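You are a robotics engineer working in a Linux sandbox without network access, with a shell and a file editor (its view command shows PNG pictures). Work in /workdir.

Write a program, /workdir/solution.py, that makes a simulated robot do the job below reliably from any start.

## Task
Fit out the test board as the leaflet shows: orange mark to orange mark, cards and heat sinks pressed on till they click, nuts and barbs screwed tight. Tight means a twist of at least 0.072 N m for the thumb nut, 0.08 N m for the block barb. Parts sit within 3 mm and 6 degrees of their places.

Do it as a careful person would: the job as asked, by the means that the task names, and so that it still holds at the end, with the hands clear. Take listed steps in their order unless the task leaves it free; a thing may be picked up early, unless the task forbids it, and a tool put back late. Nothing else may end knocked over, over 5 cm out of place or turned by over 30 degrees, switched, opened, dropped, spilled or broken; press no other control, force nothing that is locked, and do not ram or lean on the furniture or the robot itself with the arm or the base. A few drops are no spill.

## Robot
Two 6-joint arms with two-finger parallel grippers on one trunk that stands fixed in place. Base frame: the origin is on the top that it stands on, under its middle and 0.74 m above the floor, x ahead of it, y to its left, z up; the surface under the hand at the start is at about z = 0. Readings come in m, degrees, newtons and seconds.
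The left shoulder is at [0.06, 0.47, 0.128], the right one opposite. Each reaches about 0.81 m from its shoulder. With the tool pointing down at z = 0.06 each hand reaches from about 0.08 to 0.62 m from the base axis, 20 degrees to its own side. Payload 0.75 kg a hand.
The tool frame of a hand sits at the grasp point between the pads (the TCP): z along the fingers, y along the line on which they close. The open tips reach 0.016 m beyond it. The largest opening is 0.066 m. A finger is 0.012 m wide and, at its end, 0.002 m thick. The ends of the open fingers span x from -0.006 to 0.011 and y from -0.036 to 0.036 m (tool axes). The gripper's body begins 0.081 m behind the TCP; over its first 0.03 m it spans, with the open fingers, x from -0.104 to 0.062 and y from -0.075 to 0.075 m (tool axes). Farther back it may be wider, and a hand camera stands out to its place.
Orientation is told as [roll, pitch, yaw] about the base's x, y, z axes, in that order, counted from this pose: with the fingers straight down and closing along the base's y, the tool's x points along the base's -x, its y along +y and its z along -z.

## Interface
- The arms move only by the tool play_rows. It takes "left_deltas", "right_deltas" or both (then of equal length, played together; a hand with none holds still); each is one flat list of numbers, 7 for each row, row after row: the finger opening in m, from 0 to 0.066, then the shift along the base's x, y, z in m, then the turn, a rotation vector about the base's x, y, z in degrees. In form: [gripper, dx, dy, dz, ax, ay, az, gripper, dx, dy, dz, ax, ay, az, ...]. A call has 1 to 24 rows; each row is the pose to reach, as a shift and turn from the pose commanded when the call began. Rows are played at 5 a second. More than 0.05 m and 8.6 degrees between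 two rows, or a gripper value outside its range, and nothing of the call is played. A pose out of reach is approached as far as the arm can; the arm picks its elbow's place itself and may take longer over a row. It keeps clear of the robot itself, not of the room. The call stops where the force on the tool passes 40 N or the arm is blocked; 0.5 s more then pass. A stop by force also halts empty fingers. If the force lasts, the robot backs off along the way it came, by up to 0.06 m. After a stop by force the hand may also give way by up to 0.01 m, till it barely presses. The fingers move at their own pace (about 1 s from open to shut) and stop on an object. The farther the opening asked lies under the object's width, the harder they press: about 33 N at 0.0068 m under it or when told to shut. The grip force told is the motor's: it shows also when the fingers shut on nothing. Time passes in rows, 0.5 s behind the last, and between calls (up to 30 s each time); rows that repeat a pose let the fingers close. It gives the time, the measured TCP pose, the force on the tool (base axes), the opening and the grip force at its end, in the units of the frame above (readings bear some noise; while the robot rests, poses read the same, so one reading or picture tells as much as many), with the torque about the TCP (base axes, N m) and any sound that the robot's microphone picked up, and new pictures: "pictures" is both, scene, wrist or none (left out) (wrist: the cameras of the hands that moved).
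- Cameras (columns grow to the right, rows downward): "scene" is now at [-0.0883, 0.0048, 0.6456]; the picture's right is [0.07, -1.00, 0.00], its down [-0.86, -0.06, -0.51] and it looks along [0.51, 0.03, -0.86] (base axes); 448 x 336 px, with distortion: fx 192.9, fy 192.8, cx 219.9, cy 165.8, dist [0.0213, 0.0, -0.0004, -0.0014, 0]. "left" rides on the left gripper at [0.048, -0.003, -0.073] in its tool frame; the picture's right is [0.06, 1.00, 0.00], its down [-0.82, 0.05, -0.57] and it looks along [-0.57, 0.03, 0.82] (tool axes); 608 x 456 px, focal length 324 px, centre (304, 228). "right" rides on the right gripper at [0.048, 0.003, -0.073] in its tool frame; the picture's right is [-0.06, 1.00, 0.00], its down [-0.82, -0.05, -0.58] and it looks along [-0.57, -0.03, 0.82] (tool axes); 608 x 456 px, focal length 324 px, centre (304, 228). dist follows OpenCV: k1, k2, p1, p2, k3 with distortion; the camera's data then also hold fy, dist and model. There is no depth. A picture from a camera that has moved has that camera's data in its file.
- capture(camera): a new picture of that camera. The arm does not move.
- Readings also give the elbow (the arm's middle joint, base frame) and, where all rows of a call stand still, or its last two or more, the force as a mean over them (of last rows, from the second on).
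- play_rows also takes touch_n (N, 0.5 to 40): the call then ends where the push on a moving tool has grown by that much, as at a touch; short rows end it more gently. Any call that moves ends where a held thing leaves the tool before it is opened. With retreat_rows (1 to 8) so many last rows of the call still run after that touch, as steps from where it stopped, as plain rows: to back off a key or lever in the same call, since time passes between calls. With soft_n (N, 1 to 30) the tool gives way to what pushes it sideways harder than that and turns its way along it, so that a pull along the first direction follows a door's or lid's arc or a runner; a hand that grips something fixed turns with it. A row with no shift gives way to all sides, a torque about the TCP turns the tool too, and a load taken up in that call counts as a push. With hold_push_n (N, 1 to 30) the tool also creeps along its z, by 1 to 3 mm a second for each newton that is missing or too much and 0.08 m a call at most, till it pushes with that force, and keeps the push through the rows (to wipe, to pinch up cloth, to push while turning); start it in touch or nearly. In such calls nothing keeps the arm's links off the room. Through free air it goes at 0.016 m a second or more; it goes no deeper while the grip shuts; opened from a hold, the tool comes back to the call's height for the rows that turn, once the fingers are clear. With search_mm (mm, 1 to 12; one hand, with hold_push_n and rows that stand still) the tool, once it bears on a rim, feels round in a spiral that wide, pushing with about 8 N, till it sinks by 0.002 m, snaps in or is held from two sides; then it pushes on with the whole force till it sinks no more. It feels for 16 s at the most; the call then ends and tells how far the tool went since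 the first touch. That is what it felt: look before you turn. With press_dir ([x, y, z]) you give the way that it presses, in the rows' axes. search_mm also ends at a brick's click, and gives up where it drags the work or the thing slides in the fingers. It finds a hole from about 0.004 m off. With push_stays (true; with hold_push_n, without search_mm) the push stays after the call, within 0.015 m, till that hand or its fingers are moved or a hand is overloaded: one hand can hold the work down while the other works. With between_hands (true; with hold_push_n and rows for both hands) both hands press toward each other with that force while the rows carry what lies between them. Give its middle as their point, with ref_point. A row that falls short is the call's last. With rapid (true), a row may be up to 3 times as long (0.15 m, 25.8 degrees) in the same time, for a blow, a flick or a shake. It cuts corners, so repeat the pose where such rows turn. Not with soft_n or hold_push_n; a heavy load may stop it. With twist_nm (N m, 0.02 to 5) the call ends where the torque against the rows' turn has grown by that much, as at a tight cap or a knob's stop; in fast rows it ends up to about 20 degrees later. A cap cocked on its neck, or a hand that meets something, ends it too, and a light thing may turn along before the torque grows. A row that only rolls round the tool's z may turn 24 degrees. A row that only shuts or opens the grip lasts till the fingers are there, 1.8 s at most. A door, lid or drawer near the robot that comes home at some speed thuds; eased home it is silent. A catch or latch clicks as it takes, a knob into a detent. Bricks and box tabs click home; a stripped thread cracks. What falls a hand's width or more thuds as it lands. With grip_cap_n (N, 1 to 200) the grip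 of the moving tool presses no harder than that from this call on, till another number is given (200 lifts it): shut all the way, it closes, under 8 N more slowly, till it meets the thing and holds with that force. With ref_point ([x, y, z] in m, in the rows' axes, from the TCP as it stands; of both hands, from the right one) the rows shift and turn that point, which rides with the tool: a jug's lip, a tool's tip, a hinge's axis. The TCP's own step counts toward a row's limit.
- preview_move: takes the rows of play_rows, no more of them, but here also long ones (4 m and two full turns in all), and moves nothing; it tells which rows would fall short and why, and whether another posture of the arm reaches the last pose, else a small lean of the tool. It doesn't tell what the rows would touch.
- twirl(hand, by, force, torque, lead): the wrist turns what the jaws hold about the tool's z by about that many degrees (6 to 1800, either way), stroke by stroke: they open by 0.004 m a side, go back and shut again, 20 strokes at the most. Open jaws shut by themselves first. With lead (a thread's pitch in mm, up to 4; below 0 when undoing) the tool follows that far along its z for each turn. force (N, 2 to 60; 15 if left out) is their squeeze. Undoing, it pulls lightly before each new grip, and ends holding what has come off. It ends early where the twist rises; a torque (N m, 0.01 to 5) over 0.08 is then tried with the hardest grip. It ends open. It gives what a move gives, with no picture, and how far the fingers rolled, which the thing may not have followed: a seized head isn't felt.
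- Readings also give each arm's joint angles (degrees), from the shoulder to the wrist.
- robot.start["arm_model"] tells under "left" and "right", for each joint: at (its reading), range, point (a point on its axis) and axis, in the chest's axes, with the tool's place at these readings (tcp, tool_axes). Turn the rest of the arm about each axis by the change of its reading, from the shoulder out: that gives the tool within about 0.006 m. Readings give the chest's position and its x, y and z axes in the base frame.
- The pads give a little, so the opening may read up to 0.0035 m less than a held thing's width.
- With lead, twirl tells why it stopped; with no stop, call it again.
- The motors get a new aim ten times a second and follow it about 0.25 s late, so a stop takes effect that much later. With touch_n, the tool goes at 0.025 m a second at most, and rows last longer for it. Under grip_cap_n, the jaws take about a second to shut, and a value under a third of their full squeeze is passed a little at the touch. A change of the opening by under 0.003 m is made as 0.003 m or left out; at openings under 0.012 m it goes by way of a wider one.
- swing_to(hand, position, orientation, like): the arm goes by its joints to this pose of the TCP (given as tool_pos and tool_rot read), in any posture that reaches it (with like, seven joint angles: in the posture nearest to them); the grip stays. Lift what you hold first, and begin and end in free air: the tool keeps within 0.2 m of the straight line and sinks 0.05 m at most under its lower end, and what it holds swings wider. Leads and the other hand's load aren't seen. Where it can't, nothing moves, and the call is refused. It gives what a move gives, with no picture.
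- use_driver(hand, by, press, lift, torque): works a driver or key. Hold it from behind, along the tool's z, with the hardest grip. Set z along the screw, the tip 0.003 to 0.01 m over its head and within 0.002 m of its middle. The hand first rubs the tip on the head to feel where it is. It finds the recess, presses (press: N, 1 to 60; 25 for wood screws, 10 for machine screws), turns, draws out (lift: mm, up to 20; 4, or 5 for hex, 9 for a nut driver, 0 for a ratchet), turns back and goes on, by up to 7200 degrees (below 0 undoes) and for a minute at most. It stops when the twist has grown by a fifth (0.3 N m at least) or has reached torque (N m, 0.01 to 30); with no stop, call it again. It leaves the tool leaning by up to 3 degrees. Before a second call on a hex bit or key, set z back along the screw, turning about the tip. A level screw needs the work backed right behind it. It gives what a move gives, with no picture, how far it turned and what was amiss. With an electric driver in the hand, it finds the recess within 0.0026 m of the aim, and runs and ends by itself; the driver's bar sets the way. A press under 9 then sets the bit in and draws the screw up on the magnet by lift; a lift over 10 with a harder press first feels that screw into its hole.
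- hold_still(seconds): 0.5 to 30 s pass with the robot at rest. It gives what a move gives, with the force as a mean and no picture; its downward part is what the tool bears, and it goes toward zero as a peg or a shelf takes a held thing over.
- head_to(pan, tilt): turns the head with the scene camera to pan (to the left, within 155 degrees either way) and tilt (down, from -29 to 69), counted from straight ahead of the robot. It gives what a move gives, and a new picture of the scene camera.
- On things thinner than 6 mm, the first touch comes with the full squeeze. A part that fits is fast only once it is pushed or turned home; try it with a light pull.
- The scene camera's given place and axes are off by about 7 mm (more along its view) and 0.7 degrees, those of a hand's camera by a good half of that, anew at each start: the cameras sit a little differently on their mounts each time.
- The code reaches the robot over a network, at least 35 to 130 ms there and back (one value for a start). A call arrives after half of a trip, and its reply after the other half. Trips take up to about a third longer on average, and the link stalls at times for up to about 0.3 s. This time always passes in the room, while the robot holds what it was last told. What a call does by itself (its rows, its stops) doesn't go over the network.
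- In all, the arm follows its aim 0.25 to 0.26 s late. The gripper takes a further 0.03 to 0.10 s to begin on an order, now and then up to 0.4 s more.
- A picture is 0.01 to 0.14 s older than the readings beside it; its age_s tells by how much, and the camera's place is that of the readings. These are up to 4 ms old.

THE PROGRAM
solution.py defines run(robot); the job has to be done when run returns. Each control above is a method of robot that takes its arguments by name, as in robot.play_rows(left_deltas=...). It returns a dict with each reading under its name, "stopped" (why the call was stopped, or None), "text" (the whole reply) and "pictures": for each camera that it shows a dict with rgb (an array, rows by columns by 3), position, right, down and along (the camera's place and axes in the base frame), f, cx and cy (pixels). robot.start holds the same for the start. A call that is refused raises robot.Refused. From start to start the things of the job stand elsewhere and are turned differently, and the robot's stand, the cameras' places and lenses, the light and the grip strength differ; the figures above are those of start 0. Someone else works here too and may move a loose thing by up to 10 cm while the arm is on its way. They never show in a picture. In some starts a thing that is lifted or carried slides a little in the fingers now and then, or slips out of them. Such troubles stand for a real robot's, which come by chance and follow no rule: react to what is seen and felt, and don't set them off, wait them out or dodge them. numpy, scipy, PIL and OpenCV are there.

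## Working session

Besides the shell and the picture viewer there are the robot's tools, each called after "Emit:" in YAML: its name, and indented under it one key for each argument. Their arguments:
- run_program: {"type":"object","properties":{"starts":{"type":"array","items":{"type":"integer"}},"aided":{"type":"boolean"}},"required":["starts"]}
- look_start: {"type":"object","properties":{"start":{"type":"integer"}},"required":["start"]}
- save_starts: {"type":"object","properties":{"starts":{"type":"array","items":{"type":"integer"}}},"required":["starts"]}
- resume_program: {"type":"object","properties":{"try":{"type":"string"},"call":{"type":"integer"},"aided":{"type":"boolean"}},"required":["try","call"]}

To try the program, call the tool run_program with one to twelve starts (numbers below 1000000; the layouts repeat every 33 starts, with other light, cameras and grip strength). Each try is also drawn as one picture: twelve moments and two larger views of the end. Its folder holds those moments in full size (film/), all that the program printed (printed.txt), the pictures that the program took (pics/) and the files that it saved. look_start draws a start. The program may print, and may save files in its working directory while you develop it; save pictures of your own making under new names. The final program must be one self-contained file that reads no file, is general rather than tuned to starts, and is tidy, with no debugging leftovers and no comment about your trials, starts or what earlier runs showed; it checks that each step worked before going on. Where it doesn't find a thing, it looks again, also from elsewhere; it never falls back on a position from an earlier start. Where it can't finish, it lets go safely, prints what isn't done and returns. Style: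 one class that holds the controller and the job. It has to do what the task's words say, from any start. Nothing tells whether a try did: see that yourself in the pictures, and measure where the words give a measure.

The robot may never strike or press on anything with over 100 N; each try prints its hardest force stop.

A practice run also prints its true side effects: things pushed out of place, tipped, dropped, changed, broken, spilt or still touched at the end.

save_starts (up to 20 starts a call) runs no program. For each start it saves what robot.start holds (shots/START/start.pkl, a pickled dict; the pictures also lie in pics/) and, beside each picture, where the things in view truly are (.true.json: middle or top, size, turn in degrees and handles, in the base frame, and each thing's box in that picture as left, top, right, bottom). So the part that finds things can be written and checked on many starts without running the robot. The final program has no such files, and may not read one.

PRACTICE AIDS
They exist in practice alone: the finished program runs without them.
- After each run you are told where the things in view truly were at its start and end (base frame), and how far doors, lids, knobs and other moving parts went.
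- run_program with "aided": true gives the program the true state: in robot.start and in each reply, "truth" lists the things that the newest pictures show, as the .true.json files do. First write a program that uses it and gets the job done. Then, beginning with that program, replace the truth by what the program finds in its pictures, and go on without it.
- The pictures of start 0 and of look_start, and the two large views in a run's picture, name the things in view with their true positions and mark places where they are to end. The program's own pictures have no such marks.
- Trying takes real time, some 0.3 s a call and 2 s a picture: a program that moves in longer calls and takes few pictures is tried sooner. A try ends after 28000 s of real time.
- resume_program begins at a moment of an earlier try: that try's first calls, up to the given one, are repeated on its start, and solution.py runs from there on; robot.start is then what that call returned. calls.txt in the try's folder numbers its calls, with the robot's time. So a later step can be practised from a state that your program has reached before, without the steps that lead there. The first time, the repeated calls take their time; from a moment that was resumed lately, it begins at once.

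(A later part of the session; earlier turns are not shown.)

```bash
cd /workdir && cat src/60_robot.py
```

```text
# ------------------------------------------------------------------------------------ the job

STAND_OFF, LIFT, STROKE = 35.0, 40.0, 150 * DEG
PLAY = (5.0, 11.0)  # By how much the fingers open beyond a part's width: where it is tight, and elsewhere.
STOP_COST = 3.0
FLUSH = {'lay': 2.5, 'press': 3.5, 'screw': 2.0}  # How far over its seat a part that is home may seem to stand.


class Setback(Exception):
    """A step did not work out; the text says how."""


class Job:
    """The controller of both arms and the job that they do."""

    def __init__(self, robot):
        self.robot = robot
        self.random = np.random.default_rng(0)
        self.arms = [Record(name=name, shoulder=frame(place), errors=np.zeros(23), doubt=np.diag(ARM_SPREAD ** 2),
                            sightings=[], bias=np.zeros(6), opening=66.0, load=None, stray=np.zeros(6))
                     for name, place in SHOULDERS.items()]
        self.base, self.parts, self.leaflet = np.eye(4), [], None
        self.fixed, self.maps, self.blanks = None, {}, []
        self.missed_at, self.clicked, self.halt = np.zeros(3), False, None
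        self.read(robot.start)
        for arm in self.arms:
            arm.aim, arm.adrift = arm.q, True

    # -------------------------------------------------------------------------- readings and rows

    def call(self, control, **arguments):
        try:
            reply = getattr(self.robot, control)(**arguments)
        except self.robot.Refused as refusal:
            raise Setback(f'{control} was refused ({refusal})') from None
        self.read(reply)
        self.clicked |= 'snap' in reply['text'] or 'click' in reply['text']
        return reply

    def read(self, reply):
        for arm in self.arms:
            if f'{arm.name}_tool_pos' in reply:
                axes = Rotation.from_euler('xyz', reply[f'{arm.name}_tool_rot'], degrees=True).as_matrix()
                place = 1000 * np.array(reply[f'{arm.name}_tool_pos']) - SHOULDERS[arm.name]
                arm.q = inverse(frame(place, axes) @ DOWN)
                arm.width = 1000 * reply[f'{arm.name}_grip_width']
                arm.squeeze = reply[f'{arm.name}_gripper_force']
                arm.force = np.array(reply[f'{arm.name}_force'])
                arm.torque = np.array(reply[f'{arm.name}_ft_torque'])
                arm.angles = list(reply[f'{arm.name}_joint angles'])

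    def tool(self, arm):
        """Where the tool is, by the arm's model and by what the last picture from near here made of it."""
        return nudged(true_tool(arm, arm.q), arm.stray)

    def play(self, arm, rows, opening=None, touches=False, **options):
        """Plays rows of joint readings to reach. Tells whether the call ran to its end.

        A joint that is to move is led by the dead band of its friction. One that is to stay is aimed at the middle
        of that band, where its motor's jitter does not stir it.
        touches: the tool may be held up short of the last row, and then goes on bearing on what it has met."""
        if arm.adrift:
            self.anchor(arm)
        arm.opening = arm.opening if opening is None else float(np.clip(opening, 0, 66))
        start, anchor, idle, aims = arm.q, arm.q, np.full(6, 2), []
        lead = arm.aim - start - dead_band(start)[0] - arm.bias
        for q in rows:
            middle, half = dead_band(q)
            moving = np.abs(q - anchor) > 0.02 * DEG
            idle = np.where(moving, 0, idle + 1)
            lead = np.where(moving, np.sign(q - anchor) * half, lead * (touches | (idle < 2)))
            anchor = np.where(moving, q, anchor)
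            aims.append(q + middle + arm.bias + lead)
        tools = forward(np.array([arm.aim, *aims]))
        steps, strides = gap(tools[1:], tools[0]), gap(tools[1:], tools[:-1])
        if length(strides[:, :3]).max() > 48 or length(strides[:, 3:]).max() > 8.2 * DEG:
            options['rapid'] = True
        deltas = np.c_[np.full(len(aims), arm.opening / 1000), steps[:, :3] / 1000, steps[:, 3:] / DEG]
        reply = self.call('play_rows', **{f'{arm.name}_deltas': deltas.ravel().tolist()}, pictures='none', **options)
        arm.aim, self.halt = aims[-1], reply['stopped'] or 'out of reach' in reply['text'] and 'a pose is out of reach'
        if self.halt:
            for each in self.arms:
                each.aim, each.adrift = each.q, True
            return False
        if not touches:
            arm.bias += 0.2 * (anchor != start) * np.clip(rows[-1] - arm.q, -0.5 * DEG, 0.5 * DEG)
        return True

    def anchor(self, arm):
        """Commands the arm's present pose outright, so that the rows' origin is known exactly again."""
        aim = arm.q + dead_band(arm.q)[0]
        tool = frame(SHOULDERS[arm.name]) @ forward(aim) @ DOWN
        with contextlib.suppress(Setback):
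            self.call('swing_to', hand=arm.name, position=(tool[:3, 3] / 1000).tolist(), like=arm.angles,
                      orientation=Rotation.from_matrix(tool[:3, :3]).as_euler('xyz', degrees=True).tolist())
            arm.aim, arm.adrift = aim, False

    def follow(self, arm, way, speed=60.0, opening=None, rest=0, **options):
        """Moves along a way of joint readings at up to speed mm a row, easing off at its end."""
        way = np.vstack([arm.q, way])
        tools = forward(way)
        steps = gap(tools[1:], tools[:-1])
        cost = np.maximum(length(steps[:, :3]) / speed, length(steps[:, 3:]) / (min(speed / 3.5, 19) * DEG))
        clock = np.r_[0, np.cumsum(cost + 1e-9)]
        times = np.linspace(0, clock[-1], int(np.ceil(clock[-1] + 0.3)) + 1)[1:]
        if clock[-1] * speed > 40:
            times = np.r_[times[:-1] * (1 - 0.2 / len(times)), clock[-1] - 0.2 * times[0], clock[-1]]
        rows = np.stack([np.interp(np.r_[times, [clock[-1]] * rest], clock, joint) for joint in way.T], -1)
        return all(self.play(arm, part, opening, **options) for part in np.array_split(rows, -(-len(rows) // 24)))

    def straight_way(self, arm, start, goal):
        step = gap(goal, start)
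        count = int(max(length(step[:3]) / 6, length(step[3:]) / (4 * DEG))) + 2
        return joints_for(arm, nudged(start, np.linspace(0, 1, count)[1:, None] * step - arm.stray))

    def arc_way(self, start, goal):
        a, b = to_cylinder(start), to_cylinder(goal)
        count = int(np.max(np.abs(b - a) / (1.5 * DEG, 12, 12, 4 * DEG, 4 * DEG, 6 * DEG))) + 2
        return from_cylinder(np.linspace(a, b, count)[1:])

    def slide(self, arm, *goals, speed=20.0, **options):
        """Takes the tool straight to each of the goals in turn."""
        way = [self.straight_way(arm, start, goal) for start, goal in zip((self.tool(arm), *goals), goals)]
        if not self.follow(arm, np.vstack(way), speed, **options):
            raise Setback(self.halt)

    def settle(self, arm, goal, point, leeway, tries=5):
        """Brings a point that rides on the tool (a frame in its axes) to where it is with the tool at the goal.

        leeway: how far it may stay off, along and about the three axes. Each try stirs as few joints as it can."""
        for _ in range(tries):
            place = self.tool(arm) @ point
            miss = gap(goal @ point, place) / leeway
            if length(miss) < 1:
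                return
            base = shoulder_frame(arm)
            slopes = np.kron(np.eye(2), base[:3, :3]) @ jacobian(
                arm.q + joint_errors(arm, arm.q), (invert(base) @ place)[:3, 3]) / leeway[:, None]
            choices = slopes * grid(*[(0, 1)] * 6)[1:, None]
            steps = np.linalg.pinv(choices) @ miss
            left = ((miss - steps @ slopes.T) ** 2).sum(1) + 0.4 * ((choices * JITTER) ** 2).sum((1, 2))
            if not self.play(arm, [arm.q + np.clip(steps[np.argmin(left)], -2 * DEG, 2 * DEG)] * 3):
                raise Setback(self.halt)

    def set_fingers(self, arm, opening, **options):
        return self.play(arm, [arm.q], opening, True, **options)

    def relax(self, arm):
        """Takes the push off the tool."""
        self.play(arm, [arm.q] * 2)

    # -------------------------------------------------------------------------- room to move

    def furnish(self, floor=0, slack=0):
        """Maps what stands fixed. floor: the height of what may lie unseen; slack: the doubt in the arms' places."""
        self.fixed, self.maps = np.zeros(MAP_SHAPE, np.int16), {}
        for model, T in self.furniture():
            heap(self.fixed, model, T)
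        self.fixed = cv2.dilate(np.maximum(self.fixed, 10 * floor), np.ones((2 * slack + 1,) * 2, np.uint8)) + 10 * slack

    def furniture(self):
        return [(BOARD, UPRIGHT), (STORES, UPRIGHT), (ROOM, UPRIGHT), (MAST, self.base),
                *[(ARM_FOOT, arm.shoulder) for arm in self.arms],
                (LEAFLET_ROOM, UPRIGHT) if self.leaflet is None else (LEAFLET, self.leaflet)]

    def resting(self, ignored=None):
        return [(part.kind.model, part.pose) for part in self.parts
                if part is not ignored and all(part is not arm.load for arm in self.arms)]

    def heights(self, ignored=None):
        """The height maps, one for each margin, of all that stands fixed and of the parts at rest."""
        bodies = self.resting(ignored)
        key = b''.join(T.tobytes() for _, T in bodies)
        if key not in self.maps:
            heights = self.fixed.copy()
            for model, T in bodies:
                heap(heights, model, T)
            self.maps = dict([*self.maps.items()][-1:] + [(key, with_margins(heights))])
        return self.maps[key]

    def other(self, arm):
        return self.arms[arm is self.arms[0]]

    def free_arms(self):
        return [arm for arm in self.arms if arm.load is None]

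    def bodies(self, arm, q=None, opening=None):
        upper, fore, tool = true_links(arm, arm.q if q is None else q)
        return hand_bodies(tool, arm.width if opening is None else opening) + [(FORE, fore), (UPPER, upper)]

    def is_free(self, arm, q, level=0, opening=None, ignored=None, alone=False):
        """Whether the arm is in range and clear at each row of q, by the margin of that level at least.

        From level 1 on, what the hand holds counts too. alone: as if the other arm were not there."""
        free = within_range(arm, q)
        free[free] = off_own_body(arm, q[free])
        points, least = hand_points(arm.width if opening is None else opening)
        if arm.load is not None and arm.load is not ignored:
            held = carry(arm.grip, arm.load.kind.outline)
            points, least = np.vstack([points, held]), np.r_[least, np.full(len(held), -1)]
        maps, count, other = self.heights(ignored), len(points), self.other(arm)
        neighbours = self.bodies(other)
        if other.load is not None and other.load is not ignored:
            neighbours.append((other.load.kind.model, self.tool(other) @ other.grip))
        for rows in np.array_split(np.flatnonzero(free), free.sum() // 600 + 1) if free.any() else ():
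            upper, fore, tool = np.float32(true_links(arm, q[rows]))
            wanted = np.broadcast_to(level, len(q))[rows, None]
            places = np.hstack([carry(T, np.float32(own))
                                for T, own in ((tool, points), (fore, FORE_POINTS), (upper, UPPER_POINTS))])
            levels = np.hstack([np.maximum(wanted, least), np.tile(np.clip(wanted, 2, 3), places.shape[1] - count)])
            hit = 10 * places[..., 2] < maps.take(levels * maps[0].size + cell_of(places))
            hit[:, :count] &= (wanted > 0) | (least >= 0)
            clear = ~hit.any(1)
            if not alone:
                clear[clear] = ~touching(places[clear], np.take(MARGINS, np.maximum(levels[clear], 2)), neighbours).any(1)
            free[rows] = clear
        return free

    def route(self, arm, goal, tries=120):
        """A clear way of joint readings to the goal, or None. The margins grow with the distance from its ends."""
        ends = np.array([to_cylinder(arm.q), to_cylinder(goal)])
        tools = true_tool(arm, np.array([arm.q, goal]))
        for k in range(tries):
            size = min(k / 40, 1) * self.random.uniform(0.3, 1)
            bends = ends + size * (self.random.normal(size=(2, 6)) * (0.25, 70, 50, 0.2, 0.2, 0.5) + (0, -30, 170, 0, 0, 0))
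            bends[:, 3:5] += size * self.random.random() * ((0, np.pi) - ends[:, 3:5])
            bends[:, 1] = np.minimum(bends[:, 1], np.sqrt(np.maximum(600 ** 2 - bends[:, 2] ** 2, 0)))
            stops = [arm.q, *(from_cylinder(bends) if k else []), goal]
            way = np.vstack([self.arc_way(a, b) for a, b in zip(stops, stops[1:])])
            marks = carry(true_tool(arm, way), HAND_MARKS)[:, None] - carry(tools, HAND_MARKS)
            away = length(marks).mean(-1)
            level = np.minimum(np.digitize(away.min(1), (12, 28, 55, 100)), 4 - 3 * k // tries)
            excused = (away[:, 0] < 8) | ((away[:, 0] < 40) & ~within_range(arm, way) & within_range(arm, way, -3 * DEG))
            if (self.is_free(arm, way, level) | excused).all():
                return way
        return None

    def travel(self, arm, goal, **options):
        """Goes to the joint readings by a clear way; the other arm makes room if it has to."""
        other = self.other(arm)
        if other.load is None and length(true_tool(arm, goal)[:2, 3] - self.tool(other)[:2, 3]) < 380:
            self.park(other)
        way, arm.stray = self.route(arm, goal), np.zeros(6)
        if way is None and other.load is None and self.park(other):
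            way = self.route(arm, goal)
        if way is None:
            raise Setback(f'no clear way for the {arm.name} arm')
        if not self.follow(arm, way, 50 if arm.load is None else 36, **options):
            raise Setback(self.halt)

    def parking(self, arm, outward):
        side = 1 if arm.name == 'left' else -1
        return from_cylinder(np.array([side * outward * DEG, 230, 300, 0, np.pi, 0]))

    def park(self, arm):
        """Takes the arm out of the other's way. Tells whether it moved."""
        places = np.array([self.parking(arm, outward) for outward in (25, 15, 5, -5)])
        if np.abs(places - arm.q).max(1).min() < 5 * DEG and self.is_free(arm, arm.q[None], 3)[0]:
            return False
        for goal in places[self.is_free(arm, places, 3)]:
            way = self.route(arm, goal)
            if way is not None:
                return self.follow(arm, way, 50)
        return False

    # -------------------------------------------------------------------------- pictures and calibration

    def shoot(self, camera):
        picture = self.call('capture', camera=camera)['pictures'][camera]
        pose = facing(picture['along'], picture['down'], 1000 * np.array(picture['position']))
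        return Record(rgb=np.ascontiguousarray(picture['rgb'], np.uint8), pose=pose, f=picture['f'],
                      centre=np.array([picture['cx'], picture['cy']]) - 0.5)

    def look(self, arm):
        """A picture of the hand's camera. Where it shows the board, the arm's model learns from it."""
        view = self.shoot(arm.name)
        view.arm, view.width, view.cover = arm, arm.width, self.bodies(self.other(arm))
        view.q = inverse(frame(-np.array(SHOULDERS[arm.name])) @ view.pose @ invert(MOUNTS[arm.name]))
        view.pose, slope = camera_model(arm, view.q)
        spread = np.sqrt(np.diag(slope @ arm.doubt @ slope.T))
        slack = float(np.clip(np.ceil(3 * (length(spread[:2]) + 250 * length(spread[3:]))), 7, 60))
        pixels, depth = project(view, np.c_[PADS, np.full(len(PADS), BOARD_TOP)])
        seen = ((pixels > 0) & (pixels < view.rgb.shape[1::-1])).all(1) & (depth > 0) & (depth < 380)
        view.fix, guess = None, view.pose
        for _ in range(0 if seen.sum() < 25 else 1 if slack < 12 else 7):
            view.fix = view.fix or locate_by_pads(view, slack)
            view.pose = nudged(guess, slope @ np.linalg.cholesky(arm.doubt) @ self.random.normal(size=23))
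        if view.fix:
            arm.sightings.append((view.q, view.fix[0], np.linalg.inv(view.fix[1] + doubt_of(0.15, 0.03))))
            refit_arm(arm)
        self.place_view(view)
        arm.stray = gap(view.tool, true_tool(arm, view.q))
        return view

    def place_view(self, view):
        """Sets where a picture was taken, by the arm's model and by the pads that it shows."""
        view.pose = camera_model(view.arm, view.q)[0]
        if view.fix:
            own, model = np.linalg.inv(view.fix[1]), np.linalg.inv(doubt_of(0.3, 0.06))
            view.pose = nudged(view.pose, np.linalg.solve(own + model, own @ gap(view.fix[0], view.pose)))
        view.tool = view.pose @ invert(mount_frame(view.arm))
        view.blockers = hand_bodies(view.tool, view.width)[:2] + self.bodies(view.arm, view.q)[3:] + view.cover
        return view

    def set_base(self, base):
        for arm in self.arms:
            shoulder = base @ frame(SHOULDERS[arm.name])
            if arm.sightings:
                arm.errors[10:13] -= gap(shoulder, arm.shoulder)[:3]
            arm.shoulder = shoulder
        self.base = base

    def find_board(self):
        """Sets the world frame roughly, by the green board in the scene camera's picture."""
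        for arm in self.arms:
            self.follow(arm, self.arc_way(arm.q, self.parking(arm, 0)), 50)
        for pan in (0, 20, -20):
            self.call('head_to', pan=pan, tilt=58)
            view = self.shoot('scene')
            top = from_above(view, view.rgb, (50, -350), (110, 190), 4, BOARD_TOP)
            green = cv2.morphologyEx(is_green(top).astype(np.uint8), cv2.MORPH_OPEN, np.ones((2, 2)))
            green = cv2.morphologyEx(green, cv2.MORPH_CLOSE, np.ones((7, 7)))
            share = cv2.blur(green.astype(np.float32), (61, 57), borderType=cv2.BORDER_CONSTANT)
            if share.max() > 0.35:
                middle = np.argwhere(share > 0.97 * share.max()).mean(0) * 4 + (50, -350)
                return self.set_base(frame((32 - middle[0], -middle[1], 0)))
        raise Setback('the board is not in sight')

    def camera_at(self, arm, spots, slant, distances, count, row=110):
        """Joint readings of random views that show the spots above the fingers, from up to that slant."""
        draw = self.random.uniform
        sight = unit(np.c_[draw(-slant, slant, (count, 2)), -np.ones(count)])
        eyes = facing(sight, about(Z, draw(-np.pi, np.pi, count))[:, :3, 1], spots - draw(*distances, (count, 1)) * sight)
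        mount = mount_frame(arm)
        return joints_for(arm, eyes @ invert(facing(mount[:3, :3] @ (0, row - 228, 324), Y, mount[:3, 3])))

    def reaches(self, arm, q):
        """Takes the open hand there. Tells whether a way led there."""
        try:
            self.travel(arm, q, rest=2)
        except Setback:
            return False
        if arm.width < 64:
            self.set_fingers(arm, 66)
        return True

    def visit(self, arm, q):
        return self.look(arm) if self.reaches(arm, q) else None

    def calibrate(self, arm):
        """Looks at the board from the places that tell most about the arm's errors. Gives the pictures."""
        spots = np.c_[self.random.uniform((-30, -80), (80, 80), (2500, 2)), np.full(2500, BOARD_TOP)]
        q = self.camera_at(arm, spots, 0.9, (215, 310), 2500, 120)
        q = q[within_range(arm, q, 4 * DEG) & self.is_free(arm, q, 2)][:150]
        slopes = np.array([camera_model(arm, row)[1] for row in q]) / np.r_[[0.3] * 3, [0.06 * DEG] * 3][:, None]
        views = []
        while len(arm.sightings) < 8:
            if len(views) > 20 or not len(q):
                raise Setback(f'the {arm.name} camera cannot make out the board')
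            gain = np.linalg.slogdet(np.eye(6) + slopes @ arm.doubt @ slopes.transpose(0, 2, 1))[1]
            best = np.argmax(gain - 0.5 * np.abs(q - arm.q).max(1))
            views.append(self.visit(arm, q[best]))
            q, slopes = np.delete(q, best, 0), np.delete(slopes, best, 0)
        self.set_base(frame(arm.errors[10:13] * (1, 1, 0)) @ self.base)
        self.park(arm)
        self.find_fingers(arm)
        return [view for view in views if view]

    def find_fingers(self, arm):
        """Learns where the camera sits on the hand, from the fingers' outlines at three openings."""
        mount, sights = mount_frame(arm), []
        for opening in (20, 42, 66):
            self.follow(arm, [arm.q], opening=opening, rest=3)
            view = self.shoot(arm.name)
            view.pose = mount
            sights += [(build(placed(frame(side * arm.width / 2 * Y), FINGER_LINES[side].pieces)), view, ())
                       for side in (-1, 1)]
        fits = [fit_edges(sights, frame(dz * Z), doubt_of((0.6, 0.6, 3), (0.2, 0.2, 1)), UPRIGHT, (6, 3, 2))
                for dz in (-4, 0, 4)]
        tool, doubt, share = max(fits, key=lambda fit: fit[2])
        lever = np.eye(6)
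        lever[:3, 3:] = np.cross(np.eye(3), mount[:3, 3]).T
        if share > 0.25:
            weight = np.linalg.inv(lever @ (doubt + doubt_of(0.25, 0.25)) @ lever.T)
            arm.sightings.append((None, invert(tool) @ mount, weight))
            refit_arm(arm)

    def shown(self, view, spots, heights):
        """Which spots on the table a picture shows from near enough and past all that stands in the way."""
        rays = view.pose[:3, 3] - spots
        seen = (length(rays) < 430) & (rays[:, 2] > 0.62 * length(rays)) & (project(view, spots)[1] > 0)
        pixels = np.clip(project(view, spots)[0], 0, np.array(view.open.shape[::-1]) - 1).astype(int)
        seen &= view.open[pixels[:, 1], pixels[:, 0]]
        line = spots[seen] + rays[seen] * np.array([0.03, 0.06, 0.12, 0.2, 0.35, 0.6])[:, None, None]
        seen[seen] = (line[..., 2] > height_at(heights, line)).all(0)
        return seen

    def survey(self, views, region, times):
        """Adds pictures till all of the region has been seen that many times, as far as the arms get to see it."""
        heights, spots = self.ground(), grid(*[np.arange(low, high, 22) for low, high in region.T])
        spots = np.c_[spots, height_at(heights, spots) + 6]
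        spots = spots[spots[:, 2] < 36]

        def tally(view):
            view.open = ~outline_mask(view, view.blockers, 10)
            view.open[:10] = view.open[380:] = view.open[:, :10] = view.open[:, -10:] = False
            return self.shown(view, spots, heights)

        counts = sum(map(tally, views), np.zeros(len(spots)))
        for arm in sorted(self.free_arms(), key=lambda arm: not views or views[-1].arm is not arm):
            q = self.camera_at(arm, self.random.choice(spots, 2500), 0.45, (270, 330), 2500, 100)
            q = q[within_range(arm, q, 2 * DEG) & self.is_free(arm, q, 3, 66, alone=True)][:300]
            mount = mount_frame(arm)
            blank = Record(rgb=np.zeros((456, 608)), f=324.0, centre=np.array([304, 228]), pose=mount,
                           blockers=hand_bodies(UPRIGHT, 66)[:2])
            tally(blank)
            sights = np.array([self.shown(Record(**{**vars(blank), 'pose': pose}), spots, heights)
                               for pose in true_tool(arm, q) @ mount]).reshape(len(q), len(spots))
            own = length(spots - arm.shoulder[:3, 3]) < length(spots - self.other(arm).shoulder[:3, 3]) + 60
            while len(q):
                gains = sights @ (np.maximum(times - counts, 0) ** 2 * own) / times
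                best = np.argmax(gains * (1 - 0.08 * np.abs(q - arm.q).max(1)))
                if gains[best] < 0.006 * len(spots) + 1:
                    break
                view, sights[best] = self.visit(arm, q[best]), False
                if view:
                    views.append(view)
                    counts += tally(view)
```

```bash
cd /workdir && cat src/22_room.py src/24_parts.py; cat dev/tools.py
```

```text
STUDS, MEMORY_ROWS = grid((44, -44), (40, -40)), (78, -78, 102, -102)
POSTS = [(92, 85), (92, 5), (92, -27), (92, -69), (-68, 29), (-68, -29)]
RACK_ROWS = (187, 219, 251, 283)


def slot(half):
    """A card slot along x, with a tower at each end."""
    return [box(2 * half, 8.4, (14, 21.7)), box((-half, 9 - half), 8.4, (14, 29.7)),
            box((half - 9, half), 8.4, (14, 29.7))]


def trough(outer, inner, floor, top):
    """A block with a groove; outer and inner are each a range in x and one in y."""
    (x0, x1), (y0, y1), (a0, a1), (b0, b1) = *outer, *inner
    return [box(*outer, (0, floor), seen=False), box((x0, a0), (y0, y1), (0, top)), box((a1, x1), (y0, y1), (0, top)),
            box((x0, x1), (y0, b0), (0, top)), box((x0, x1), (b1, y1), (0, top))]


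BOARD = build([
    box((-92, 156), 268, (0, 5)), box((-82, 146), 244, (5, BOARD_TOP)), box(51.4, 44, (14, 17.8)),
    box((82, 102), (12, 78), (14, 16.5)), box((77, 107), (-63, -33), (14, 16.5)), box((-74, -62), 44, (14, 16.5)),
    box((82, 122), (107, 118), (14, 27)), box((82, 136), (-119, -106), (14, 29)),
    *[drum(4, (14, 23.5), at) for at in POSTS], *[drum(8, (14, 26.8), at) for at in STUDS],
    *[drum(4, (14, 53.7), at) for at in STUDS], *placed(frame((134, 10, 0)) @ about(Z, np.pi / 2), slot(48.8)),
    *[piece for y in MEMORY_ROWS for piece in placed(frame(y * Y), slot(73))]], 3)
PCB = build(BOARD.pieces[1:], 200)
STORES = build([
    *[piece for y in RACK_ROWS for piece in trough(((-88, 72), (y - 16, y + 16)), ((-76, 60), (y - 4, y + 4)), 4, 18)],
    *trough(((105, 149), (172, 348)), ((116, 134), (184, 336)), 4, 28),
    box((-85, 59), (-348, -172), (0, 4)), box((-73, -49), (-221, -195), (0, 14)),
    *[drum(3.4, (0, 10), at) for at in grid((-13, 27), (-197, -239, -281, -323))],
    *[piece for y in (-272, -318) for piece in ring(22, 14.2, (0, 10), (-58, y))]], 3)
RACK = build([box((-88, 72), (171, 299), (0, 18)), box((105, 149), (172, 348), (0, 28))], 200)
ROOM = build([box((-460, 440), (630, 640), (0, 3000)), box((432, 440), (-760, 640), (0, 3000)),
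              box((-88, 160), (-760, -450), (0, 22)), box((-75, 145), (-760, -470), (0, 105)),
              box((215, 440), (-760, -580), (0, 280))], 200)
MAST = build([drum(96, (0, 50)), drum(80, (0, 110)), drum(60, (0, 900))], 200)
ARM_FOOT = build([drum(212, (-128, -116)), drum(136, (-128, -40)), box((-195, 0), 115, (-128, -55))], 200)
LEAFLET = build([solid(np.vstack([grid((-96, 96), (-210, 210), [0]), grid([52.5], (-210, 210), [265])]), seen=False),
                 mark([(-96.3, -210, 0), (-96.3, 210, 0), (52.2, 210, 265), (52.2, -210, 265)], (-0.87, 0, 0.49), 'grey')], 6)
# The leaflet may stand anywhere in here until it has been seen.
LEAFLET_ROOM = build([solid(np.vstack([grid((205, 440), (-275, 310), [0]), grid((355, 440), (-275, 310), [275])]))], 200)
TABLE = np.array([(-360, -440), (415, 595)])
MAP_CORNER, MAP_SHAPE = np.array([-460, -760]), (900, 1400)
MARGINS = (0.8, 3, 7, 14, 24)

# ------------------------------------------------------------------------------------ the hands

TIP, PAD_MIDDLE = 16.0, 3.2


def finger(side):
    """One finger with its inner face at y = 0. The marks are the lines of its outline that the camera sees."""
    body = np.array([(-1.7, 0, TIP), (8.2, 0, TIP), (-1.7, 1.8, TIP), (8.2, 1.8, TIP), (15.3, 13, -15), (-10, 13, -15),
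                     (-22, 0, -57), (26, 0, -57), (-22, 26, -57), (26, 26, -57), *grid((-22, 26), (0, 26), [-74])])
    lines = np.array([(body[3], body[4]), (body[1], body[0]), (body[0], (-13.3, 2.8, -30))])
    flip, toward = np.array([1, side, 1]), unit((48, 0, -73))
    return build([solid(body * flip, seen=False)], 2), build(
        [box(1, 1, (-300, -299), seen=False), *[mark(line * flip, toward) for line in lines]], 2)


def outline_points(model, spacing):
    """Points all over a model, about that far apart."""
    dense = build([solid(piece.corners) for piece in model.pieces if piece.normal is None], spacing / 2)
    points = np.vstack([dense.edges[:, :3], dense.skin[:, :3]])
    return np.vstack([model.corners, points[np.unique(np.floor(points / spacing), axis=0, return_index=True)[1]]])


FINGERS, FINGER_LINES = ({side: finger(side)[k] for side in (-1, 1)} for k in (0, 1))
PALM = build([box(44, 152, (-99, -73)), box((-104, 25), 50, (-137, -96)), box((20, 66), 44, (-112, -66)),
              box(64, 64, (-225, -130))], 200)
UPPER = build([box(44, 56, (110, 270)), box((-25, 85), 96, (255, 325))], 200)
FORE = build([box(50, 96, (-25, 90)), box(56, 64, (90, 325))], 200)
FINGER_POINTS = np.vstack([points[(points[:, 2] <= high) & (points[:, 2] > low)] for points, high, low in (
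    (outline_points(FINGERS[1], 3.5), TIP, 6), (outline_points(FINGERS[1], 8), 6, -25),
    (outline_points(FINGERS[1], 16), -25, -80))])
PALM_POINTS, UPPER_POINTS, FORE_POINTS = outline_points(PALM, 26), outline_points(UPPER, 70), outline_points(FORE, 70)
HAND_MARKS = np.array([(0, 0, TIP), (0, 75, -75), (0, -75, -75)])


def hand_points(opening):
    """Points on the hand, and for each the least margin (a place in MARGINS) that it keeps."""
    one = FINGER_POINTS + opening / 2 * Y
    points = np.vstack([one, one * (1, -1, 1), PALM_POINTS])
    return points, (points[:, 2] < 6).astype(int) + (points[:, 2] < -40)


def off_own_body(arm, q):
    """Whether the robot, going by its readings, lets the hand be that near to the arm's foot and to the mast."""
    tools, clear = frame(SHOULDERS[arm.name]) @ forward(q), np.ones(len(q), bool)
    for axis, below, above in ((SHOULDERS[arm.name][:2], 121, 80), ((0, 0), 62, 40)):
        near = length(tools[:, :2, 3] - axis) < below + 190
        points = carry(np.float32(tools[near]), np.float32(hand_points(66)[0][::3]))
        clear[near] &= (length(points[..., :2] - axis) > np.where(points[..., 2] < 115, below, above)).all(1)
    return clear


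def hand_bodies(tool, opening):
    return [(FINGERS[side], tool @ frame(side * opening / 2 * Y)) for side in (-1, 1)] + [(PALM, tool)]


def touching(points, margin, bodies):
    """Which points come nearer to one of the bodies (a model and its frame) than the margin."""
    hit, margin = np.zeros(points.shape[:-1], bool), np.broadcast_to(margin, points.shape[:-1])
    for model, T in bodies:
        corners = carry(T, model.corners)
        near = ((points > corners.min(0) - MARGINS[-1]) & (points < corners.max(0) + MARGINS[-1])).all(-1)
        if near.any():
            hit[near] |= distance_to(model, carry(invert(T), points[near])) < margin[near]
    return hit


def heap(heights, model, T):
    """Raises a height map (1 mm cells, heights in 0.1 mm) to the top of a model."""
    normals = model.planes[:, :3] @ T[:3, :3].T
    planes = np.float32(np.c_[normals, model.planes[:, 3] - normals @ T[:3, 3] - 0.2])
    solids = [piece for piece in model.pieces if piece.normal is None]
    for piece, own in zip(solids, np.split(planes, model.firsts[1:])):
        corners = carry(T, piece.corners)[:, :2] - MAP_CORNER
        low, high = np.clip([corners.min(0), corners.max(0) + 2], 0, MAP_SHAPE).astype(int)
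        x, y = (np.arange(low[k], high[k], dtype=np.float32) + MAP_CORNER[k] for k in (0, 1))
        top, bottom = np.full((2, len(x), len(y)), [[[3000]], [[-1000]]], np.float32)
        for a, b, c, d in own:
            level = -(a * x[:, None] + b * y + d) / (c if abs(c) > 1e-5 else 1e-5)
            top, bottom = (np.minimum(top, level), bottom) if c > -1e-5 else (top, np.maximum(bottom, level))
        window = heights[low[0]:high[0], low[1]:high[1]]
        window[:] = np.maximum(window, np.where(top >= bottom, 10 * top - 2, 0))


def cell_of(points):
    i = np.clip(points[..., 0] + np.float32(0.5 - MAP_CORNER[0]), 0, MAP_SHAPE[0] - 1).astype(np.int32)
    j = np.clip(points[..., 1] + np.float32(0.5 - MAP_CORNER[1]), 0, MAP_SHAPE[1] - 1).astype(np.int32)
    return i * MAP_SHAPE[1] + j


def height_at(heights, points):
    return heights.take(cell_of(points)) / 10


def with_margins(heights):
    """The height map grown by each of the margins."""
    sizes = [2 * round(0.85 * margin) + 1 for margin in MARGINS]
    return np.stack([cv2.dilate(heights, np.ones((size, size), np.uint8)) + np.int16(10 * margin)
                     for size, margin in zip(sizes, MARGINS)])


# ------------------------------------------------------------------------------------ the parts

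UPRIGHT, UPSIDE_DOWN = np.eye(4), about(Y, np.pi)
ON_SIDE, ON_OTHER_SIDE = about(Y, np.pi / 2), about(Y, -np.pi / 2)
LEANS = (30, 38, 45, 52, 60, 90)


def jaws(spot, across, width, depth, leans=(0,), inward=-Z, fits=0, cost=0.0, off=PAD_MIDDLE):
    """Grasps that close across a spot of a part, with the tips reaching that deep beyond it.

    The hand comes from inward, leaning about the closing line by each of the leans (degrees), to either side
    and with its camera on either side. A grasp that leans by no more than fits serves for fitting the part."""
    return [Record(tool=facing(about(unit(across), lean * DEG)[:3, :3] @ inward, flip * np.asarray(across), spot)
                   @ frame((-off, 0, depth - TIP)), width=width, fits=abs(lean) <= fits, cost=cost + abs(lean) / 90)
            for lean in {sign * lean for lean in leans for sign in (1, -1)} for flip in (1, -1)]


def spun(grasps):
    """The grasps at each twelfth of a half turn about a round part's axis."""
    return [Record(**{**vars(grasp), 'tool': about(Z, k * np.pi / 12) @ grasp.tool})
            for grasp in grasps for k in range(12)]


def kind(name, pieces, grasps, seats, rests, way, entry, lodged=0.0, folds=2, leans=(), homes=(), squeeze=200,
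         rounds=4, **traits):
    """A kind of part, described as it sits on the board with its foot at the origin; its frame lies at its middle.

    entry, lodged: how high over its seat it is at the first touch, and when it waits to be pressed or screwed home.
    folds: how often it looks alike in a turn about z (0: round). homes: its places in a rack.
    rounds: how many stretches of a spiral it may be led along to find its way in."""
    corners = np.vstack([piece.corners for piece in pieces])
    middle = frame((corners.min(0) + corners.max(0)) / 2)
    model = build(placed(invert(middle), pieces), float(np.clip(length(np.ptp(corners, axis=0)) / 40, 1, 3)))
    grasps = [grasp for grasp in grasps if not touching(
        carry(invert(middle) @ grasp.tool, hand_points(grasp.width + 2)[0]), -0.3, [(model, UPRIGHT)]).any()]
    columns = {key: np.array([getattr(grasp, key) for grasp in grasps]) for key in ('tool', 'width', 'fits', 'cost')}
    bulk = frame(model.skin[:, :3].mean(0))
    return Record(name=name, model=model, seats=frame(np.array(seats, float)) @ middle, rests=np.array(rests), way=way,
                  entry=entry, lodged=lodged, folds=folds, leans=leans, squeeze=squeeze, rounds=rounds, foot=-middle[:3, 3],
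                  half=model.corners.max(0), radius=length(model.corners).max(), outline=outline_points(model, 9),
                  twins=bulk @ turn(np.pi * np.eye(3)) @ invert(bulk),
                  homes=(frame(np.reshape(homes, (-1, 1, 3))) @ about(Z, [0, np.pi])).reshape(-1, 4, 4),
                  grasps=invert(middle) @ columns.pop('tool'), **columns, **traits)


def heat_sink(name, width, long, height, fins, colour, seat):
    ears = [piece for y in (-1, 1) for piece in ring(11, 4.6, (0, 2.7), (0, y * (long / 2 + 5)), colour)]
    pieces = [box(width, long, (0, 2.8), colour), *ears, *[
        box((x - 0.75, x + 0.75), long, (2, height), colour) for x in np.linspace(-1, 1, fins) * (width - 1.5) / 2]]
    grasps = jaws((0, 0, height / 2), X, width, height / 2 - 3, (0, 15, 30), fits=30)
    grasps += jaws((0, 0, height / 2), X, width, 4, (45, 135, 180), fits=-1, cost=1)
    if long < 60:
        grasps += jaws((0, 0, height / 2 + 2), Y, long, 3.5, (0, *LEANS), fits=-1, cost=0.5)
    grasps += [grasp for x in (-1, 1) for grasp in jaws((0, 0, height / 2), Z, height, 4, (0, 30), x * X, -1, 2)]
    return kind(name, pieces, grasps, [seat], [UPRIGHT, ON_SIDE, UPSIDE_DOWN], 'press', 7, 1.7)


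def processor():
    pieces = [box(45, 37.5, (0, 1.1), 'green'), box(38.5, 32.2, (0.5, 4.1), 'grey'),
              mark([(-18.5, 15.4, 4.1), (-5.8, 15.4, 4.1), (-18.5, 2.7, 4.1)], Z, 'orange')]
    grasps = jaws((0, 0, 4.1), Y, 32.2, 2.1) + jaws((0, 0, 4.1), X, 38.5, 2.1, cost=0.1)
    return kind('processor', pieces, grasps, [(0, 0, 17.8)], [UPRIGHT, UPSIDE_DOWN], 'lay', 2, folds=1, squeeze=20,
                rounds=2, leans=turn(14 * DEG * np.array([X, -X, Y, -Y])))


def water_block():
    pieces = [rounded_box(52.2, 70.4, (5, 20), 3, 'grey'), box(52, 70, (0, 5.1), 'orange'),
              patch(42, 8, 20.9, colour='blue')]
    for y in (-22, 22):
        pieces += ring(20.7, 11.4, (19, 27.6), (0, y))[:2]
    for x, y in STUDS:
        pieces += ring(14, 5.1, (4.9, 7.5), (x, y), 'grey')
        pieces += placed(about(Z, np.arctan2(y, x)), [box((20, 54), 9.2, (4.9, 7.5), 'grey')])
    grasps = jaws((0, 0, 13), X, 52.2, 7, (0, 15, 30), fits=30) + jaws((0, 0, 10), X, 52.2, 4, (180,), cost=1)
    return kind('water block', pieces, grasps, [(0, 0, 21.9)], [UPRIGHT, UPSIDE_DOWN], 'lay', 26.8)


def round_grasps(width, height, level, depth, fits):
    """Along the axis, centred for twirling; aslant or crosswise for standing the part up; by its ends for carrying it."""
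    by_ends = [grasp for x in (-1, 1) for grasp in jaws((0, 0, height / 2), Z, height, 3.5, (0, 25), x * X, -1, 2)]
    return by_ends + spun(jaws((0, 0, level), Y, width, depth, (0,), off=0)
                          + jaws((0, 0, level), Y, width, 3.5, (20, *LEANS, 135, 180), fits=fits, cost=0.5))


def spring():
    pieces = [*ring(12, 5, (16.8, 18), colour='grey')[:2], *ring(12, 5, (0, 1.2), colour='grey')[::2],
              drum(10.3, (0.5, 17.5), colour='grey')]
    return kind('mounting spring', pieces, round_grasps(12, 18, 9, 5, 20), [(x, y, 29.4) for x, y in STUDS],
                [UPRIGHT, ON_SIDE], 'lay', 24.2, folds=0)


def thumb_nut():
    pieces = [*ring(17.6, 4.8, (5, 16), colour='grey')[:2], *ring(11.6, 4.8, (0, 5.1), colour='grey')[::2]]
    return kind('thumb nut', pieces, round_grasps(17.6, 16, 10.5, 7.5, 0), [(x, y, 46.7) for x, y in STUDS],
                [UPRIGHT, ON_SIDE, UPSIDE_DOWN], 'screw', 7, 4.1, folds=0, pitch=0.7, torque=0.072)


def barb():
    pieces = [drum(12.4, (0, 5.5), colour='gold'), drum(19.6, (4.7, 15.9), colour='gold'),
              drum(11.5, (15, 20.8), colour='gold'), mark(circle(9.1, 29), Z), mark(circle(9.5, 0), -Z),
              *[solid(np.vstack([circle(13.3, low), circle(10.9, high)]), 'gold') for low, high in ((19.8, 24.2), (24, 29))]]
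    return kind('block barb', pieces, round_grasps(19.6, 29, 10.2, 3.5, 0), [(0, y, 45.6) for y in (22, -22)],
                [UPRIGHT, ON_SIDE], 'screw', 3.9, 3.9, folds=0, rounds=0, pitch=1.3, torque=0.08)


def memory_stick():
    pieces = [box((-46, 63), 6.6, (7, 36), 'grey'), box((-63, -46.1), 6.8, (7, 36), 'orange'),
              box(133.4, 1.3, (0, 31), 'dark'), *[patch((x - 0.8, x + 0.8), 6.6, 36) for x in np.linspace(-36, 53, 10)]]
    grasps = [grasp for x in (0, -20, 20) for grasp in jaws((x, 0, 28), Y, 6.8, 7, (0, 15, 30), fits=30, cost=abs(x) / 15)]
    grasps += [grasp for x in (-52, 52) for grasp in jaws((x, 0, 27), Y, 6.8, 6, (0, 25, 50, 90), fits=-1, cost=0.5)]
    grasps += [grasp for x in (-40, 0, 40) for y in (-1, 1) for grasp in jaws((x, 0, 18), Z, 36, 2, (0,), y * Y, -1, 1)]
    return kind('memory stick', pieces, grasps, [(0, y, 16.8) for y in MEMORY_ROWS],
                [about(X, np.pi / 2), about(X, -np.pi / 2)], 'press', 13, 4.2, folds=1,
                homes=[(-8, y, 22) for y in RACK_ROWS])


def graphics_card():
    face = frame((0, 0, 39.3), np.array([Y, -Z, -X]).T)
    fans = [mark(circle(size, 15.7, (y, 0)), Z, colour) for y in (-34, 34) for size, colour in ((42, 'dark'), (14, None))]
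    pieces = [box(1.6, 150, (13.9, 64), 'dark'), box(1.6, 85, (7.9, 14.4), 'dark'), box(1.6, 85, (0, 8), 'gold'),
              *placed(face, [rounded_box(141.6, 49.2, (0.7, 15.7), 2, 'red'), *fans])]
    grasps = [grasp for y in (0, -20, 20)
              for grasp in jaws((-7.45, y, 54), X, 16.5, 9, (0, 15, 30), fits=30, cost=abs(y) / 15)]
    grasps += [grasp for y in (-55, 55) for grasp in jaws((-7.45, y, 50), X, 16.5, 9, (0, 45, 90), fits=-1, cost=1)]
    grasps += [grasp for y in (-1, 1) for x in (-1, 1) for aslant in (-0.15, 0, 0.3, 0.6)
               for grasp in jaws((-7.45, 56 * y, 39), Z, 50, 5, (0,), unit((x, -aslant * y, 0)), -1, 1 + abs(aslant))]
    return kind('graphics card', pieces, grasps, [(134, 10, 16)], [ON_OTHER_SIDE, ON_SIDE], 'press', 13.7, 3, folds=1,
                homes=[(125, 260, 36)], leans=about(Y, np.radians([-60, -30, 0, 30, 60, -120, 120])))


# In the leaflet's order.
KINDS = [processor(), heat_sink('long heat sink', 22, 70, 13, 6, 'grey', (92, 45, 16.5)),
         heat_sink('square heat sink', 32, 32, 15, 9, 'gold', (92, -48, 16.5)),
         heat_sink('narrow heat sink', 14, 48, 20, 4, 'blue', (-68, 0, 16.5)),
         water_block(), spring(), thumb_nut(), barb(), memory_stick(), graphics_card()]
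SPRING = KINDS[5]
SMALL_KINDS = [kind for kind in KINDS if not kind.folds]
LARGE_KINDS = [KINDS[k] for k in (9, 4, 8, 3, 2, 1, 0)]


def rivals_of(kind):
    """The kinds that may be taken for this one from afar."""
    return [kind] if kind.folds else SMALL_KINDS


def at_home(kind, poses):
    """At which of the poses the part stands in a groove of its rack."""
    return (length(poses[:, None, :3, 3] - kind.homes[:, :3, 3]) < 6).any(1) & (poses[:, 2, 2] > 0.985)


def proud_of(kind, pose, seat):
    """How far a part stands over its seat: a round one at its middle, any other at its highest corner."""
    rises = (carry(pose, kind.model.corners) - carry(seat, kind.model.corners))[:, 2]
    return rises.max() if kind.folds else rises.mean()


def spins_of(kind):
    """The turns about its z axis that leave a part as it was."""
    count = kind.folds or 24
    return about(Z, np.arange(count) * 2 * np.pi / count)


def levelled(kind, pose):
    """The pose, with a round part's y axis level; and that set straight on its nearest rest."""
    if not kind.folds:
        pose = facing(pose[:3, 2], np.cross(Z, pose[:3, 2]) + 0.3 * Y * (abs(pose[2, 2]) > 0.98), pose[:3, 3])
        pose = pose @ about(Z, np.pi * (pose[2, 0] > 0.5))
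    ups = np.vstack([kind.rests[:, 2, :3], -kind.rests[:, 2, :3], Z]) @ pose[:3, :3].T
    up = ups[np.argmax(ups[:, 2])]
    return pose, nudged(pose, np.r_[0, 0, 0, unit(np.cross(up, Z)) * np.arccos(min(up[2], 1))])
import sys,time,pickle,os,glob; sys.path.insert(0,'/workdir/dev')
from job import *
np.set_printoptions(precision=2,suppress=True,linewidth=190)
MODELS=dict(F1=FINGERS[1],F0=FINGERS[-1],PALM=PALM,FORE=FORE,UPPER=UPPER,**{k.name:k.model for k in KINDS}); KIND={k.name:k for k in KINDS}
def load(run,tag=None,ns=None,state='state.pkl'):
    d=glob.glob(f'/workdir/runs/{run}')[0]; st=pickle.load(open(d+'/'+state,'rb')); arms={a['name']:Record(**a) for a in st['arms']}; V=[]
    for f in sorted(glob.glob(d+'/w/*.pkl'),key=lambda f:int(os.path.basename(f)[:-4])):
        if ns is not None and int(os.path.basename(f)[:-4]) not in ns: continue
        m=pickle.load(open(f,'rb'))
        if tag is not None and m['tag'] not in ([tag] if isinstance(tag,str) else tag): continue
        v=Record(**m); v.rgb=cv2.imread(f[:-3]+'png')[:,:,::-1].copy(); v.centre=np.array([303.5,227.5]); v.arm=arms[m['arm']]; v.run=run
        v.blockers=[(MODELS[n],T) for n,T in v.blockers]; v.cover=[(MODELS[n],T) for n,T in v.cover]
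        V.append(v)
    st=Record(**st); st.arms=list(arms.values()); st.dir=d
    st.shift=np.r_[np.round((st.base[:2,3]-(-303,-25))/50)*50+(-303,-25),0]
    return V,st
def truth(st):
    return [(k[0],np.array(k[1:])+st.shift,t.get('yaw',t.get('turn')),t) for k,t in st.things.items()]
def dummy(st):
    j=Job.__new__(Job); j.random=np.random.default_rng(0); j.arms=st.arms; j.base=st.base; j.parts=[]; j.leaflet=st.leaflet; j.maps={}
    for a in j.arms: a.load=None
    j.furnish(); return j
def vis(model,T,v,others=()):
    E=model.edges; eye=(invert(T)@v.pose)[:3,3]; d=unit(eye-E[:,:3]); a,b=(d*E[:,6:9]).sum(1),(d*E[:,9:12]).sum(1)
    k=np.nonzero(np.where(E[:,12]>0,a*b<0,np.maximum(a,b)>0.1))[0]
    return k[~hidden_by(model,eye,E[k,:3])]
def crop(v,items,centre,half,size=380,gamma=0.8,upright=True):
    """virtual camera aimed at centre, showing +-half mm, z up; items=[(model,T)]"""
    c=np.array(centre,float); d=c-v.pose[:3,3]; P=facing(d,-Z if abs(unit(d)[2])<0.97 else -X,v.pose[:3,3]); f=size/2/half*length(d)
    w=Record(pose=P,f=f,centre=np.array([size/2,size/2])); K=lambda u:np.array([[u.f,0,u.centre[0]],[0,u.f,u.centre[1]],[0,0,1]])
    im=cv2.warpPerspective(v.rgb,K(v)@v.pose[:3,:3].T@P[:3,:3]@np.linalg.inv(K(w)),(size,size),flags=cv2.INTER_CUBIC|cv2.WARP_INVERSE_MAP)
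    im=(255*(im/255.)**gamma).astype(np.uint8)
    for m,T,*col in items:
        k=vis(m,T,v)
        for p in project(w,carry(T,m.edges[k,:3]))[0]:
            if np.abs(p).max()<1e4: cv2.circle(im,(int(p[0]*4),int(p[1]*4)),4,col[0] if col else (255,0,255),-1,cv2.LINE_AA,2)
    cv2.putText(im,str(getattr(v,'n','')),(2,12),0,0.4,(255,255,0),1); return im
def ortho(v,T,xr,yr,z,res=0.15,gamma=0.8,tick=10):
    """plane z of frame T; image x = T.x to the right, image y = T.y up"""
    w=Record(pose=invert(T)@v.pose,f=v.f,centre=v.centre); sh=(int((xr[1]-xr[0])/res),int((yr[1]-yr[0])/res))
    im=from_above(w,v.rgb,(xr[0],yr[0]),sh,res,z); im=np.ascontiguousarray((255*(im/255.)**gamma).astype(np.uint8).transpose(1,0,2)[::-1])
    return ticks(im,xr,yr,res,tick)
def ticks(im,xr,yr,res,tick):
    for x in np.arange(np.ceil(xr[0]/tick)*tick,xr[1],tick):
        for y in np.arange(np.ceil(yr[0]/tick)*tick,yr[1],tick):
            p=(int((x-xr[0])/res),int(im.shape[0]-1-(y-yr[0])/res)); cv2.drawMarker(im,p,(255,0,255) if x==0 or y==0 else (0,255,255),cv2.MARKER_CROSS,5,1)
            if y-tick<yr[0]: cv2.putText(im,'%d'%x,(p[0]-8,im.shape[0]-3),0,0.33,(255,0,0),1)
            if x-tick<xr[0]: cv2.putText(im,'%d'%y,(0,p[1]+3),0,0.33,(255,0,0),1)
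    return im
def sheet(ims,cols,out='a'):
    H=max(i.shape[0] for i in ims);W=max(i.shape[1] for i in ims); ims=[np.pad(i,((0,H-i.shape[0]),(0,W-i.shape[1]),(0,0))) for i in ims]
    while len(ims)%cols: ims.append(np.zeros_like(ims[0]))
    cv2.imwrite(f'/workdir/v/{out}.png',np.vstack([np.hstack(ims[k:k+cols]) for k in range(0,len(ims),cols)])[:,:,::-1])
def flow(ims,width,out='a'):
    rows=[[]]
    for i in ims:
        if rows[-1] and sum(j.shape[1] for j in rows[-1])+i.shape[1]>width: rows.append([])
        rows[-1].append(i)
    R=[]
    for r in rows:
        H=max(i.shape[0] for i in r); a=np.hstack([np.pad(i,((0,H-i.shape[0]),(0,0),(0,0))) for i in r]); R.append(np.pad(a,((0,0),(0,max(0,width-a.shape[1])),(0,0))))
    cv2.imwrite(f'/workdir/v/{out}.png',np.vstack(R)[:,:,::-1])
def thing(st,name,near=None):
    c=[(carry(st.base,np.array([k[1:]]))[0],t) for k,t in st.things.items() if k[0]==name]
    return min(c,key=lambda c:length(c[0]-near)) if near is not None else c[0]
def aim(V):
    """point where the views' aim rays meet"""
    A=np.zeros((3,3));b=np.zeros(3)
    for v in V: r=v.pose[:3,:3]@unit((0,110-228,324)); M=np.eye(3)-np.outer(r,r); A+=M; b+=M@v.pose[:3,3]
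    return np.linalg.solve(A,b)
def share(model,T,V,blockers=(),w=0.6):
    a=b=0
    for v in V:
        P,px,n,s=edges_in_view(model,T,v,blockers(v) if callable(blockers) else blockers)
        if len(P):
            o,st=edge_profiles(v,px,n,3); a+=s@(st*np.exp(-0.5*(o/w)**2)).max(1); b+=s.sum()
    return a/max(b,1)
def fingermask(v):
    return []
def dims(make,P,sets,free=None,rounds=3,span=1.2,doubt=None,step=1.5,blockers=()):
    """sets=[[T,views]]; coordinate search on the edge share"""
    P=dict(P)
    for r in range(rounds):
        m=build(make(Record(**P)),step)
        if doubt is not None:
            for s in sets: s[0]=fit_edges([(m,v,blockers(v) if callable(blockers) else blockers) for v in s[1]],s[0],doubt,reaches=(6,3,2) if r==0 else (2,2))[0]
        for k in (free or P):
            xs=P[k]+np.linspace(-1,1,7)*span*0.55**r
            sc=[np.mean([share(m,s[0],s[1],blockers,0.9 if r==0 else 0.6) for s in sets]) for m in (build(make(Record(**{**P,k:x})),step) for x in xs)]
            i=int(np.argmax(sc)); x=xs[i]
            if 0<i<6: x+=(xs[1]-xs[0])*(sc[i+1]-sc[i-1])/(4*sc[i]-2*sc[i+1]-2*sc[i-1]+1e-12)
            P[k]=round(float(x),2)
    m=build(make(Record(**P)),step); print(P,'share',[round(share(m,s[0],s[1],blockers),2) for s in sets]); return P,m
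```

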